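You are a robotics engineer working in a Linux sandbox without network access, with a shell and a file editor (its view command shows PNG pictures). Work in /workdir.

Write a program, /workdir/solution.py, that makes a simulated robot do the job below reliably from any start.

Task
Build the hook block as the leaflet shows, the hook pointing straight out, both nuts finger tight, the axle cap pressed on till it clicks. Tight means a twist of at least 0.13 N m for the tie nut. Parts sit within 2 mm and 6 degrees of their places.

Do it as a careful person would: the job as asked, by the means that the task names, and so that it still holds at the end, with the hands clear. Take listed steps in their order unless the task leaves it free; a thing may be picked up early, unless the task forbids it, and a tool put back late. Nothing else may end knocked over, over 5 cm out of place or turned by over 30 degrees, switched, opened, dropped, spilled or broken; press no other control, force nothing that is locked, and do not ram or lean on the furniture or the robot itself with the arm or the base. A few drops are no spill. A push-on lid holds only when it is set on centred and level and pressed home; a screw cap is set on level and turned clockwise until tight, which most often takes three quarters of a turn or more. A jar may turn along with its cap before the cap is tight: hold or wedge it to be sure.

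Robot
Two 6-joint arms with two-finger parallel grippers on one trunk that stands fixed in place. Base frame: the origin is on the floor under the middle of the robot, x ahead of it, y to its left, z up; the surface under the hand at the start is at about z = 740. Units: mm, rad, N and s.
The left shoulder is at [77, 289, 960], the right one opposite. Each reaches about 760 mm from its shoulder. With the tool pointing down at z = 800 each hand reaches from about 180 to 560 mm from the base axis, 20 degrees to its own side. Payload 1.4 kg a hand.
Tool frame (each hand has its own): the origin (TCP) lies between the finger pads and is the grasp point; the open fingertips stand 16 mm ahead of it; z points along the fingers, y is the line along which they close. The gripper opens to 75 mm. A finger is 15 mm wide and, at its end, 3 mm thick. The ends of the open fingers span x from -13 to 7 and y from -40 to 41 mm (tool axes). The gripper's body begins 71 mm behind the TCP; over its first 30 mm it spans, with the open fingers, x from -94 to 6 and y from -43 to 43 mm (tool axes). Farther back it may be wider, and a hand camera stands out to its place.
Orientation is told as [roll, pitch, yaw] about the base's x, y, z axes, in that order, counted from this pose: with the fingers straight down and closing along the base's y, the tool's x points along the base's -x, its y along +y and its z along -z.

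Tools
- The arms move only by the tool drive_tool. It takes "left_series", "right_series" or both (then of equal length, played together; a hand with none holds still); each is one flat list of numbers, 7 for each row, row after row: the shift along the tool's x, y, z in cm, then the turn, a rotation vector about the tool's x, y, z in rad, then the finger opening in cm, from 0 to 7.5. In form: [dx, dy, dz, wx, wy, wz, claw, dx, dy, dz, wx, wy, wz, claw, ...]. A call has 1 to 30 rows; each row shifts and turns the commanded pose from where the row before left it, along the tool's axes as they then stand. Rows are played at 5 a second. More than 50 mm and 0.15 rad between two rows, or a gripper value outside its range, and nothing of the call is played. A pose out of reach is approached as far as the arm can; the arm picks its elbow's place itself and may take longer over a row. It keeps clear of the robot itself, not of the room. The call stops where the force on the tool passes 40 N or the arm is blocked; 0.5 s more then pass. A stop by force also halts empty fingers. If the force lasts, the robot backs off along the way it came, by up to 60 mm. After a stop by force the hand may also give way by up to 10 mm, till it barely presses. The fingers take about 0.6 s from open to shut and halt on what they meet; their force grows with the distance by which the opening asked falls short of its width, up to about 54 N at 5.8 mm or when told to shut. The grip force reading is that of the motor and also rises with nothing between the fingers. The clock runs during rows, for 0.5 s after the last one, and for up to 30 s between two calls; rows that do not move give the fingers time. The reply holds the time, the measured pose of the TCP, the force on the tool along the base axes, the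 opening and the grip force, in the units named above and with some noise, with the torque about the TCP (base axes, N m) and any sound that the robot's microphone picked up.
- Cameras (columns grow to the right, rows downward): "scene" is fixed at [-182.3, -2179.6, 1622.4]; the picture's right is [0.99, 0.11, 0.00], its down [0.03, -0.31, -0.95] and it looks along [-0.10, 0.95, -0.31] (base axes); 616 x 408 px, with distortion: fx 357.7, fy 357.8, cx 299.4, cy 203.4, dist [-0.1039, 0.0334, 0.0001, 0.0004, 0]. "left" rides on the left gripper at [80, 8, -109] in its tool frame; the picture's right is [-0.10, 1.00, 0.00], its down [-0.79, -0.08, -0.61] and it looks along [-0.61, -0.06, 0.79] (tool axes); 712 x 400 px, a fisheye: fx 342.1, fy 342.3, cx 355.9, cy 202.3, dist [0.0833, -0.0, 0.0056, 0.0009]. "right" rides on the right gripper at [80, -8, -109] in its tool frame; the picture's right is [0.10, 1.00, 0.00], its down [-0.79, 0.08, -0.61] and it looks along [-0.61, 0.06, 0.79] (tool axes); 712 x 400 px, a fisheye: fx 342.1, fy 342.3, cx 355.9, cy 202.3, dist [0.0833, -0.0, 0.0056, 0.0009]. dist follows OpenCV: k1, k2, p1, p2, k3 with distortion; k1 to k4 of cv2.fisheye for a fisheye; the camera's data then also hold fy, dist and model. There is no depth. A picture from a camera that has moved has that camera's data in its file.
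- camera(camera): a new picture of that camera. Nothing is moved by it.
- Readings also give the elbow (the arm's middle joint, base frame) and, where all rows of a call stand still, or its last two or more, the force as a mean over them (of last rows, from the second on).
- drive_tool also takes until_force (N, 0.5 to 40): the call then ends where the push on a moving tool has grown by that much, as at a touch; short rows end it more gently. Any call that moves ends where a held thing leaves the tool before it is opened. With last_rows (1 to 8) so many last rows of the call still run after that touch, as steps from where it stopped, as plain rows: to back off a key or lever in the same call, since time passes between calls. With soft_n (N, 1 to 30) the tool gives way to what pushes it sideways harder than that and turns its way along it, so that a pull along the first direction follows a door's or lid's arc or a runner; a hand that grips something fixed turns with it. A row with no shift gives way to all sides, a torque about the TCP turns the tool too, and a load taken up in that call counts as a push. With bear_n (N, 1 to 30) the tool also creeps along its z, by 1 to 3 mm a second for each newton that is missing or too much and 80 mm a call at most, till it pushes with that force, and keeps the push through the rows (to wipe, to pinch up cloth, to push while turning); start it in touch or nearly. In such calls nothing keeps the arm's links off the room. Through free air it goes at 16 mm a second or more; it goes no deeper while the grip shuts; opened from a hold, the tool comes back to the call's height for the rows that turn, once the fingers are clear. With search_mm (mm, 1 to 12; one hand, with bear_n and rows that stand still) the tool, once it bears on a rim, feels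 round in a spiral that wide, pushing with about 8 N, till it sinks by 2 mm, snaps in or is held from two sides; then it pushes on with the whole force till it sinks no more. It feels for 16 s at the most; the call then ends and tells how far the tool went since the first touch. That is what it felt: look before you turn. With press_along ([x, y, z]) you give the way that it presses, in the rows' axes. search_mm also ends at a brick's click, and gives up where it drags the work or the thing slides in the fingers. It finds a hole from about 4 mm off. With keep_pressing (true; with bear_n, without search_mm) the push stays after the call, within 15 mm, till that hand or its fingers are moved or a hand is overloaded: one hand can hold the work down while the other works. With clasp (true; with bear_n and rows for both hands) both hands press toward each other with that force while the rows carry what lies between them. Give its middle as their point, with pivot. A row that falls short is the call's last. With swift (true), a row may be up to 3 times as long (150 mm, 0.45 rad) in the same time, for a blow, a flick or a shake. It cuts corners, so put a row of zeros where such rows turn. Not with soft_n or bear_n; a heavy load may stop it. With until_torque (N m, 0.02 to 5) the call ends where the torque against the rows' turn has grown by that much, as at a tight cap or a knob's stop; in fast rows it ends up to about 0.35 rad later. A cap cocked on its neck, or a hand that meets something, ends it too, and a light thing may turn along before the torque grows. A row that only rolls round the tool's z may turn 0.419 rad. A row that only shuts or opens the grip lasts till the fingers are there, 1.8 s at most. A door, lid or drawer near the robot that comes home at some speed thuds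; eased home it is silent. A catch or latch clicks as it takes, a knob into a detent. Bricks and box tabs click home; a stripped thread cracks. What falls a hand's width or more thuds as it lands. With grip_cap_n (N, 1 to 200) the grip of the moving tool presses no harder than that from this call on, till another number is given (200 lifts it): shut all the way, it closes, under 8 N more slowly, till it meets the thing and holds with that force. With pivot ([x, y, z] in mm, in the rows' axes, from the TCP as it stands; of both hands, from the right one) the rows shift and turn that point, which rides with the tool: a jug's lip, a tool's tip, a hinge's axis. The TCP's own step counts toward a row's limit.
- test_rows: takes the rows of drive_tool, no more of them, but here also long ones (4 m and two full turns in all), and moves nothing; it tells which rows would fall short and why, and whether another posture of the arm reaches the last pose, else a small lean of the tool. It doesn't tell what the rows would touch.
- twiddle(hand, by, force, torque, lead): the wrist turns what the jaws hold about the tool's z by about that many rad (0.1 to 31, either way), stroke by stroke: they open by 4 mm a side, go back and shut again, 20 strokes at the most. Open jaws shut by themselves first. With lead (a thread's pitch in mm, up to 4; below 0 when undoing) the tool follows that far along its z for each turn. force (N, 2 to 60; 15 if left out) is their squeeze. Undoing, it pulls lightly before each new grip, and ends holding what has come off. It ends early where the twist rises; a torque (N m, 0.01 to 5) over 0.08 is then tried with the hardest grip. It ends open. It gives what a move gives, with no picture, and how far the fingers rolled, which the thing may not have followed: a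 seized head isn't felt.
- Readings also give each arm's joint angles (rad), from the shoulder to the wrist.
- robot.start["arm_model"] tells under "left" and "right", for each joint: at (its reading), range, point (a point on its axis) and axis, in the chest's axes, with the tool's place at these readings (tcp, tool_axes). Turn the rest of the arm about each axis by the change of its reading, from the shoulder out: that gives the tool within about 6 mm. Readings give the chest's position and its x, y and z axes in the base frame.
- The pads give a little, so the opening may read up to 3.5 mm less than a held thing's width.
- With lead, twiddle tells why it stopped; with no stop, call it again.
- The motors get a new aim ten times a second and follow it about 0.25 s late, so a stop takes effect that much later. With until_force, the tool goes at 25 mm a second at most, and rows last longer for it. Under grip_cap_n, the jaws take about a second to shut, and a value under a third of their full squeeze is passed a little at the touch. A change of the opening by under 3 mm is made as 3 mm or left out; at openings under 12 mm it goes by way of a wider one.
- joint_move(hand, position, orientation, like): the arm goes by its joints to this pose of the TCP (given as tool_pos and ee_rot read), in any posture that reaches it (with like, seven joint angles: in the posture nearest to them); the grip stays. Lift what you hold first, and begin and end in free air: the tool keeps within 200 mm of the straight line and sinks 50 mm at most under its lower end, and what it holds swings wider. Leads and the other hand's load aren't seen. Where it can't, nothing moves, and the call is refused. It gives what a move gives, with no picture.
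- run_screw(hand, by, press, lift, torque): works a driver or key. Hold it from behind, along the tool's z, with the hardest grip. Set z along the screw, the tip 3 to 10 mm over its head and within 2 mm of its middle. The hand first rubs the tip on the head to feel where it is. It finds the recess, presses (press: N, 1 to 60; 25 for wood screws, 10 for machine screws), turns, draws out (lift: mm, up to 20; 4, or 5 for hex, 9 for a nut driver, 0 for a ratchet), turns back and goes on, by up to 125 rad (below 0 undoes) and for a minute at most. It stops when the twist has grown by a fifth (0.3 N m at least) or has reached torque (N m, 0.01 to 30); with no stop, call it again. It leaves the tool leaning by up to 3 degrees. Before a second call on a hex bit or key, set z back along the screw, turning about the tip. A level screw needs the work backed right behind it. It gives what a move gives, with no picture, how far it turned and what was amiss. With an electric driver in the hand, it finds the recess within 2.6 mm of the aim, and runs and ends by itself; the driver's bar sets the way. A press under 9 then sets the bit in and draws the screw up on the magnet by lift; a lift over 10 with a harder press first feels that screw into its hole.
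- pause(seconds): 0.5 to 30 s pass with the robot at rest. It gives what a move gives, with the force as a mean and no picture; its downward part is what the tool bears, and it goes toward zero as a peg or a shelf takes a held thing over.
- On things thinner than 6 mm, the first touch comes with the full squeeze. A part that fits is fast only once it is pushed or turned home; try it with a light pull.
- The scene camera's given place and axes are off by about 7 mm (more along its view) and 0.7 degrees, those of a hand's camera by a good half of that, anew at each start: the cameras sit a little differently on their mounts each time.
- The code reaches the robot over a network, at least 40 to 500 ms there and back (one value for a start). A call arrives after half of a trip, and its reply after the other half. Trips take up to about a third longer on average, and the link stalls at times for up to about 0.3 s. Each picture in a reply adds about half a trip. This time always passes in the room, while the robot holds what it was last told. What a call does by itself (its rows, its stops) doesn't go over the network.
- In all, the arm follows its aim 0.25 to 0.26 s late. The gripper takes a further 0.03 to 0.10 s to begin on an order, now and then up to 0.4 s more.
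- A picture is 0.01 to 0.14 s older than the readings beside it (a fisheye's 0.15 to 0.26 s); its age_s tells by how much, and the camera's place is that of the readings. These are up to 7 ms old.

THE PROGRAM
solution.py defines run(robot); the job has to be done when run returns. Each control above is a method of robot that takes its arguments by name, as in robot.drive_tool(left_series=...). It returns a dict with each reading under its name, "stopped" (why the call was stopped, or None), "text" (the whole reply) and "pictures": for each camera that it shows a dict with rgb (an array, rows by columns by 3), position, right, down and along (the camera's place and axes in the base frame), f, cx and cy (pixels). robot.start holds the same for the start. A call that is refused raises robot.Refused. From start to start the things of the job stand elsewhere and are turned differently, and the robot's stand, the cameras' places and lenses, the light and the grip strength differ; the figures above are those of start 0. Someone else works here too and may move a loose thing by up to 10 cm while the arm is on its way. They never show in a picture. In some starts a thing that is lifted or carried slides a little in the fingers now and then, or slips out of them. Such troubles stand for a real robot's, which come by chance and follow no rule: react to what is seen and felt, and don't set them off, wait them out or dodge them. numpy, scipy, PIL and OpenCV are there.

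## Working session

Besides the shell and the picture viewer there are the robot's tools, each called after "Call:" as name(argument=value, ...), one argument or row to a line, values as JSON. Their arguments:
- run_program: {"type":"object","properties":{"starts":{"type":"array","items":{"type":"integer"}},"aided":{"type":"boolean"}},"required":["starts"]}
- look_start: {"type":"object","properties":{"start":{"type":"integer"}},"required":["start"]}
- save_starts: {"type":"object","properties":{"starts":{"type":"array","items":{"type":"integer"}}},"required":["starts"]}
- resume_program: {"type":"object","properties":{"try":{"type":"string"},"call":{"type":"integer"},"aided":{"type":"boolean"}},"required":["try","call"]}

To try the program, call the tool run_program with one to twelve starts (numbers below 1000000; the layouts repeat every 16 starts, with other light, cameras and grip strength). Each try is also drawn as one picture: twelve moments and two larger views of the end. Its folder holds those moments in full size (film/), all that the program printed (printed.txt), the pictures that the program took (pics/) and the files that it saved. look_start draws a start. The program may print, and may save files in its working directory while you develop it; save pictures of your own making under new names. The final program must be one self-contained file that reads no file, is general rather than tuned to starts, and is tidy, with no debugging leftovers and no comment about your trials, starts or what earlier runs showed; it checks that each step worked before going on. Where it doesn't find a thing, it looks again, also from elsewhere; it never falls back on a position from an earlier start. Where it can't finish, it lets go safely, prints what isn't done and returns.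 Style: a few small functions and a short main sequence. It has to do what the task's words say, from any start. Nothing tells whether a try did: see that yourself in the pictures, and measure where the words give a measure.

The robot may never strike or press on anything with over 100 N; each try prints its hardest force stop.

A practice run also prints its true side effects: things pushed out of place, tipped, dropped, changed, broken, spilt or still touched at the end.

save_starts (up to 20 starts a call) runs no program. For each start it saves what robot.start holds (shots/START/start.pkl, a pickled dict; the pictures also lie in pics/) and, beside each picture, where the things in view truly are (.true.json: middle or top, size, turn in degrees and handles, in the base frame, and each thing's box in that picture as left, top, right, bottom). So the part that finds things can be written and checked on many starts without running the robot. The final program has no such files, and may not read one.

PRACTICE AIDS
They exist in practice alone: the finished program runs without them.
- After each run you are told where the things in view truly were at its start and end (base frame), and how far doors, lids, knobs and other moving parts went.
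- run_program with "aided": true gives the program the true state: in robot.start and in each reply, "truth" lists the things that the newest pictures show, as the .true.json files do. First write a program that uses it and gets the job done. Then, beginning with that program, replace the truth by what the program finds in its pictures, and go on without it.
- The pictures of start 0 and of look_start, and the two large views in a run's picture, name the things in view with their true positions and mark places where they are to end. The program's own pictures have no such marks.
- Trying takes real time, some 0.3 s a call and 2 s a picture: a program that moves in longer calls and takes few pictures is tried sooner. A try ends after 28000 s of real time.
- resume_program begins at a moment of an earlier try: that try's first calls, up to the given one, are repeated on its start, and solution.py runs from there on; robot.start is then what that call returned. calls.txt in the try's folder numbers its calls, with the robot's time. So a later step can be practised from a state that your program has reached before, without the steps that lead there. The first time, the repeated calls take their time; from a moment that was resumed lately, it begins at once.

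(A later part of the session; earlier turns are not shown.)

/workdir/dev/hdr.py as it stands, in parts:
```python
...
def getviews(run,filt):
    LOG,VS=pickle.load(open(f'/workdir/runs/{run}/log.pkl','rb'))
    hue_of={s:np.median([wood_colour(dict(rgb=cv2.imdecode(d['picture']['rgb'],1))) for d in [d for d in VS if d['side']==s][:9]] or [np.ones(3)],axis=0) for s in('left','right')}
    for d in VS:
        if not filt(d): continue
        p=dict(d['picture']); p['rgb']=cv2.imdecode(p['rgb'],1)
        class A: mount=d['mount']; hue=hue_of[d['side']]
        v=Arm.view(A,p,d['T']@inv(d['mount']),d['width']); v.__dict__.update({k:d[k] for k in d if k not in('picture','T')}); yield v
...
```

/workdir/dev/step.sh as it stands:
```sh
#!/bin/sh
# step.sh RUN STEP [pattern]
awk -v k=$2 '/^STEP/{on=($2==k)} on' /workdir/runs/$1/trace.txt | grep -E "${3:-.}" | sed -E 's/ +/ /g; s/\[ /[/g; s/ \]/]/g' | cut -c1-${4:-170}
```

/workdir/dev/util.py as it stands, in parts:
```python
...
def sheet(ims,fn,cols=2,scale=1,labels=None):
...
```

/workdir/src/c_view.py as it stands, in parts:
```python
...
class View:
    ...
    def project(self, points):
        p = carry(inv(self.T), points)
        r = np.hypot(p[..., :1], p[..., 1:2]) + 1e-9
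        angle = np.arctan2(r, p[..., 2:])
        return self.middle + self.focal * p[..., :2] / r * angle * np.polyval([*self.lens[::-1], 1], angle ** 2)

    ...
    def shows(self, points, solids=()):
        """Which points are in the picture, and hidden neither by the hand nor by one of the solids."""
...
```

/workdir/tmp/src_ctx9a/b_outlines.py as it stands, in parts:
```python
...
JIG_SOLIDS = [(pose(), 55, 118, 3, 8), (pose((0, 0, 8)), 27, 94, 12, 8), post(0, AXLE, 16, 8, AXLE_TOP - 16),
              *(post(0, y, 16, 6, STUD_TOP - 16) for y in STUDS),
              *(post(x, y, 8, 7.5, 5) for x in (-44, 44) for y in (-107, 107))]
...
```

View /workdir/tmp/a.png

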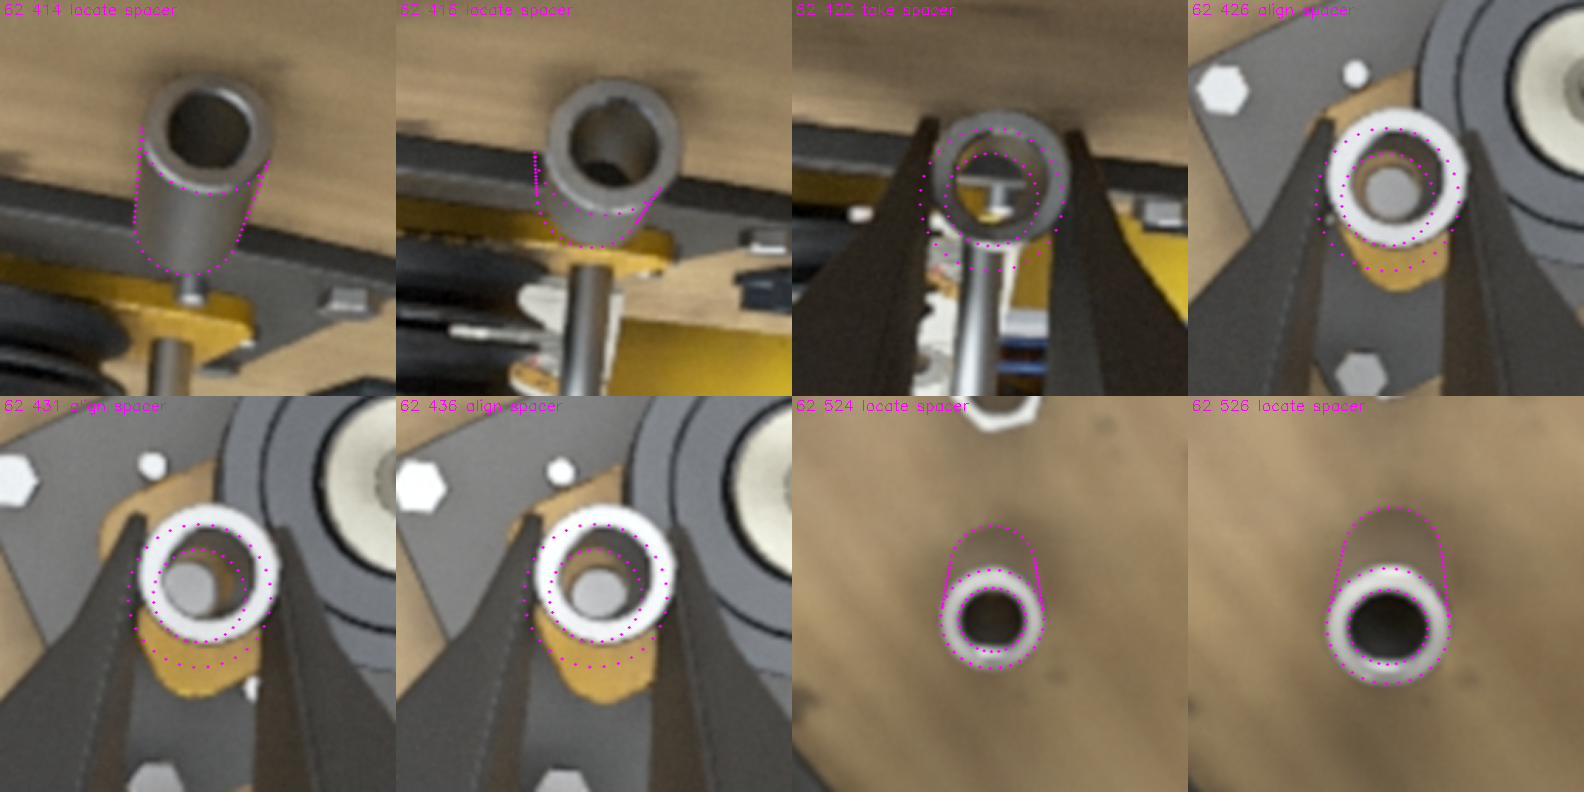

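View /workdir/tmp/b.png

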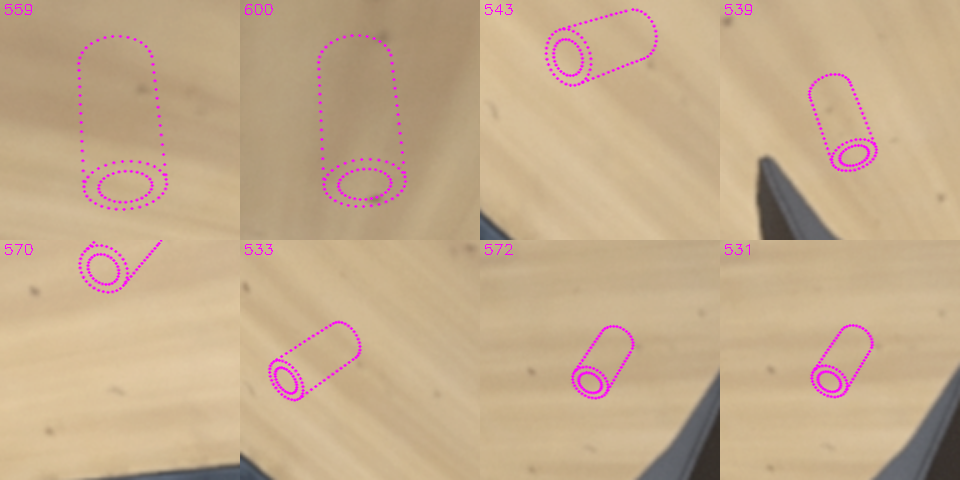

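```bash
cd /workdir; cat > dev/t_at.py <<'E'
# t_at.py "[(run,a,b,at,halfwidth_mm),...]" : crops round a true place from the nearest views
exec(open('/workdir/dev/hdr.py').read())
ims=[];lab=[]
for run,a,b,at,w in eval(sys.argv[1]):
    at=np.array(at,float); V=[v for v in getviews(run,lambda d:a<d['n']<b) if v.shows(at[None],JIG_SOLIDS[2:5])[0]]
    V=sorted(V,key=lambda v:norm(v.T[:3,3]-at)); V=V[::max(1,len(V)//8)][:6]
    for v in V:
        u=v.project(at).round().astype(int); c=int(np.clip(342*w/norm(v.T[:3,3]-at),20,190))
        im=cv2.copyMakeBorder(v.rgb,c,c,c,c,0)[u[1]:u[1]+2*c,u[0]:u[0]+2*c]
        ims.append(cv2.resize(im,(260,260),interpolation=cv2.INTER_CUBIC)); lab.append('%s %d d%d'%(run[-2:],v.n,norm(v.T[:3,3]-at)))
    while len(ims)%6: ims.append(np.zeros((260,260,3),'u1')); lab.append('')
sheet(ims,'tmp/a.png',6,labels=lab)
E
for x in 61:11 55:9 57:10 61:10 53:2 55:5; do s=${x%:*}; k=${x#*:}; grep -E "CHECKPOINT ($k|$((k+1))) " runs/041_start$s/trace.txt | tr '\n' ' '; echo $x; done; sh dev/step.sh 041_start61 10 "plan|locate|TROUBLE|EVENT|notice|took|jaws|press" 150; sh dev/step.sh 041_start53 2 "plan|locate|TROUBLE|EVENT|notice|took|jaws|press" 150;  sh dev/step.sh 041_start55 5 "plan|locate|TROUBLE|EVENT|notice|took|jaws" 150
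```

```text
CHECKPOINT 11 call 663 CHECKPOINT 12 call 741 61:11
CHECKPOINT 9 call 508 CHECKPOINT 10 call 613 55:9
CHECKPOINT 10 call 470 CHECKPOINT 11 call 572 57:10
CHECKPOINT 10 call 599 CHECKPOINT 11 call 663 61:10
CHECKPOINT 2 call 105 CHECKPOINT 3 call 254 53:2
CHECKPOINT 5 call 264 CHECKPOINT 6 call 428 55:5
 plan right 15.8 at [124. -307. 16.] tilts 0.15 0.00 goal [-120. -300. 0.] RELAY
 locate #601 [114.8 -311.2 21.5] true-est [10.2 4.2 -5.5] tilt 0/0
 locate #603 [117.2 -311.4 21.2] true-est [7.9 4.4 -5.2] tilt 0/1
 jaws0 #609 tip [118.4 -313. 17.7] load [125.5 -321.3 -8.5] F [4.3, 0.3, 1.7] w 53.8 
 took #610 0.53 off [-0.9 -0.5 -0.2 -1.8 0.4 -2.] w 53.8 true-est [-0.4 5.2 17.5] tilt 2/8
EVENT DROP drilled cheek from [104, -307, 146] -> [('cheek', 83, -314, 12, 't18')]
TROUBLE the arm was stopped on its way
 notice 6 [('drilled cheek', 78.0, -314.0, 16.0, 0.49)]
 plan right 14.7 at [78. -314. 16.] tilts 0.40 0.40 goal [-120. 140. 0.] RELAY
 locate #637 [75.5 -311.9 15.] true-est [7.5 -2.1 -7.] tilt 18/1
 locate #639 [75.1 -311.2 14.9] true-est [7.9 -2.7 -6.9] tilt 18/1
 jaws0 #645 tip [78.4 -312.7 18.9] load [78.7 -313.9 19.4] F [-3.6, 0.0, 2.3] w 0.0 
 jaws74 #646 tip [54.2 -316.9 19.9] load [54.6 -318.1 20.4] F [-5.4, -0.2, 7.5] w 73.3 
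TROUBLE the fingers missed the drilled cheek
 notice 6 [('drilled cheek', 75.0, -319.0, 1.0, 0.7)]
TROUBLE the drilled cheek is out of reach
EVENT GAVE UP
 jaws75.0 #661 tip [-99.6 -337.6 195.3] load [-98.2 -337.6 195.3] F [3.0, -0.2, -0.9] w 73.5 
 plan left 6.1 at [-79. 393. 0.] tilts 0.00 0.00 goal [0. 24. 67.] seats
 locate #108 [-78.9 392.9 0.7] true-est [0.9 1. -0.7] tilt 0/0
 locate #110 [-78.9 394.3 0.3] true-est [0.9 -0.4 -0.3] tilt 0/1
 jaws0 #115 tip [-55.1 386.8 9.5] load [-55.4 386.9 25.5] F [4.3, 0.7, 1.5] w 30.8 
 took #116 0.77 off [-0.2 0.2 0. -0. 0.9 -0.] w 30.4 true-est [1.6 0.1 25.9] tilt 2/1
EVENT #119 thud None
EVENT DROP sheave from [19, 192, 132] -> [('sheave', 16, 220, 22, 't12'), ('cheek', 0, 0, 46, 't0')]
TROUBLE the arm was stopped on its way
 notice 6 [('sheave', -26.0, 193.0, 0.0, 0.59)]
 notice 6 [('sheave', -27.0, 193.0, 0.0, 0.62)]
 plan left 6.2 at [-27. 193. 0.] tilts 0.00 0.00 goal [0. 24. 67.] seats
 locate #157 [-25. 192. 0.] true-est [1. -0.1 -0.] tilt 0/0
 locate #159 [-24.8 192.7 -0.2] true-est [0.8 -0.7 0.2] tilt 0/0
 jaws41.5 #164 tip [-52.6 199.4 16.] load [-74.6 213.2 7.] F [-4.3, 0.6, 18.0] w 41.1 
TROUBLE the fingers missed the sheave
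 notice 6 []
 notice 6 [('sheave', -26.0, 192.0, 0.0, 0.65), ('sheave', 25.0, 238.0, 0.0, 0.41)]
 plan right 7.5 at [-26. 192. 0.] tilts 0.55 0.55 goal [0. 24. 67.] seats
 locate #193 [-25.4 192. 0.2] true-est [1.4 -0. -0.2] tilt 0/0
 locate #195 [-24.4 192. 0.2] true-est [0.4 0. -0.2] tilt 0/0
 jaws0 #200 tip [-47.9 200.7 13.3] load [-48.4 199. 12.1] F [0.4, 2.2, 2.7] w 29.7 
 took #201 0.58 off [0. 0.4 -0. 4.8 -1.6 -0.7] w 28.2 true-est [-11. -16.6 9.7] tilt 11/1
TROUBLE the sheave lies badly in the fingers
 press3 #219 tip [-95. -252.9 17.7] load [-118.9 -260.1 6.6] F [-0.4, 0.1, 4.7] w 28.2 
 jaws41.5 #220 tip [-95.9 -254.1 16.9] load [-119.8 -261.3 5.8] F [-0.4, 0.1, 2.2] w 41.1 
 plan right 6.1 at [-120. -260. 0.] tilts 0.00 0.00 goal [0. 24. 67.] seats
 locate #223 [-122.4 -253.3 0.9] true-est [0.4 -0.6 -0.9] tilt 0/0
 locate #225 [-122.3 -252.6 1.1] true-est [0.3 -1.3 -1.1] tilt 0/1
 jaws0 #231 tip [-98.4 -245.1 10.9] load [-123.8 -246.3 1.] F [-0.5, -0.4, 2.1] w 30.8 
 took #232 0.67 off [-0.3 0.4 0. 0.2 -0.8 0.3] w 30.6 true-est [3. -2. 25.6] tilt 2/1
 jaws41.5 #251 tip [-15.4 5.3 76.6] load [2.4 24.4 67.3] F [-0.8, -0.2, -0.2] w 41.4 
 plan left 5.0 at [44. 441. -0.] tilts 0.00 0.00 goal [0. 24. 67.] seats
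 locate #266 [45.5 441. 0.1] true-est [1.5 -0.9 -0.1] tilt 0/0
 locate #268 UNSEEN [45.5 441. 0.1] true-est [-66.5 38.1 -0.1] tilt 0/0
 jaws0 #272 tip [22.6 429.6 8.3] load [20.3 433.6 7.] F [1.0, 0.3, -0.1] w 0.0 
 jaws41.5 #273 tip [23.9 429.2 8.7] load [21.6 433.2 7.4] F [-2.7, -0.5, 0.4] w 41.3 
TROUBLE the fingers missed the sheave
 notice 6 [('sheave', -23.0, 479.0, 0.0, 0.72)]
 plan left 5.0 at [-23. 479. 0.] tilts 0.00 0.00 goal [0. 24. 67.] seats
 locate #289 [-22.5 478.6 0.6] true-est [1.6 0.4 -0.6] tilt 0/1
 locate #291 [-22.3 477.7 0.4] true-est [1.4 1.4 -0.4] tilt 0/1
 jaws0 #295 tip [-45.2 466. 9.4] load [-43.3 461.8 8.] F [-1.6, -1.3, 1.1] w 31.6 
 took #296 0.76 off [-0.2 0.4 0. -0.1 -0.4 -0.1] w 30.8 true-est [-2.4 -0.7 24.4] tilt 3/0
EVENT #299 thud None
EVENT DROP sheave from [41, 122, 134] -> [('sheave', 31, 167, 18, 't14'), ('cheek', 0, 0, 46, 't0'), ('leaflet', 291, -141, 133, 't0')]
TROUBLE the arm was stopped on its way
 notice 6 []
 notice 6 [('sheave', 30.0, 171.0, 0.0, 0.36)]
 plan left 6.8 at [30. 171. 0.] tilts 0.20 0.20 goal [0. 24. 67.] seats
 locate #337 UNSEEN [30.1 171.3 0.1] true-est [0.9 -4.3 9.9] tilt 14/0
TROUBLE the sheave is no longer in its place
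 notice 6 []
 notice 6 [('sheave', 30.0, 171.0, 0.0, 0.36)]
 plan right 7.4 at [30. 171. 0.] tilts 0.55 0.55 goal [0. 24. 67.] seats
 locate #365 UNSEEN [30.1 171. 0.1] true-est [0.9 -4. 9.9] tilt 14/0
TROUBLE the sheave is no longer in its place
 notice 6 [('sheave', 30.0, 171.0, 0.0, 0.37)]
 plan left 7.5 at [30. 171. 0.] tilts 0.20 0.20 goal [0. 24. 67.] seats
 locate #382 [27.2 164.2 0.4] true-est [3.8 2.8 9.6] tilt 14/0
 locate #384 UNSEEN [27.2 164.2 0.4] true-est [3.8 2.8 9.6] tilt 14/0
 jaws0 #390 tip [16. 185.6 15.5] load [-1.5 204. 6.3] F [-2.9, 1.4, 9.5] w 32.8 
 took #391 0.22 off [-0. -0. 0. -5.3 -0. 4.] w 30.8 true-est [-5.1 2.6 23.6] tilt 20/2
TROUBLE the sheave lies badly in the fingers
 jaws41.5 #400 tip [-96.3 169.3 19.8] load [-120. 177.7 10.] F [1.0, -0.1, 1.0] w 41.3 
 plan right 6.4 at [-120. 180. 0.] tilts 0.20 0.20 goal [0. 24. 67.] seats
 locate #404 [-119.7 179.9 0.7] true-est [0.8 -0.9 -0.7] tilt 0/0
 locate #406 [-119.2 178.9 0.4] true-est [0.2 0.1 -0.4] tilt 0/0
 jaws0 #411 tip [-138.4 163.4 11.3] load [-165.6 153.2 0.9] F [-1.3, -1.5, 2.8] w 31.6 
 took #412 0.69 off [0.6 -0.4 0.1 -0.3 0.9 1.] w 31.2 true-est [0.5 -6.2 18.7] tilt 4/1
 jaws41.5 #425 tip [-22.2 16.4 78.9] load [1.4 28.2 68.2] F [3.5, 1.6, -1.0] w 41.0 
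```

```bash
cd /workdir; python3 dev/t_at.py "[('041_start61',680,741,(-158,91,10),28),('041_start55',530,613,(5,-133,28),85),('041_start57',485,572,(155,-186,13),120),('041_start61',600,660,(83,-314,12),120),('041_start55',300,392,(31,167,18),70)]"
```

```text
(no output)
```

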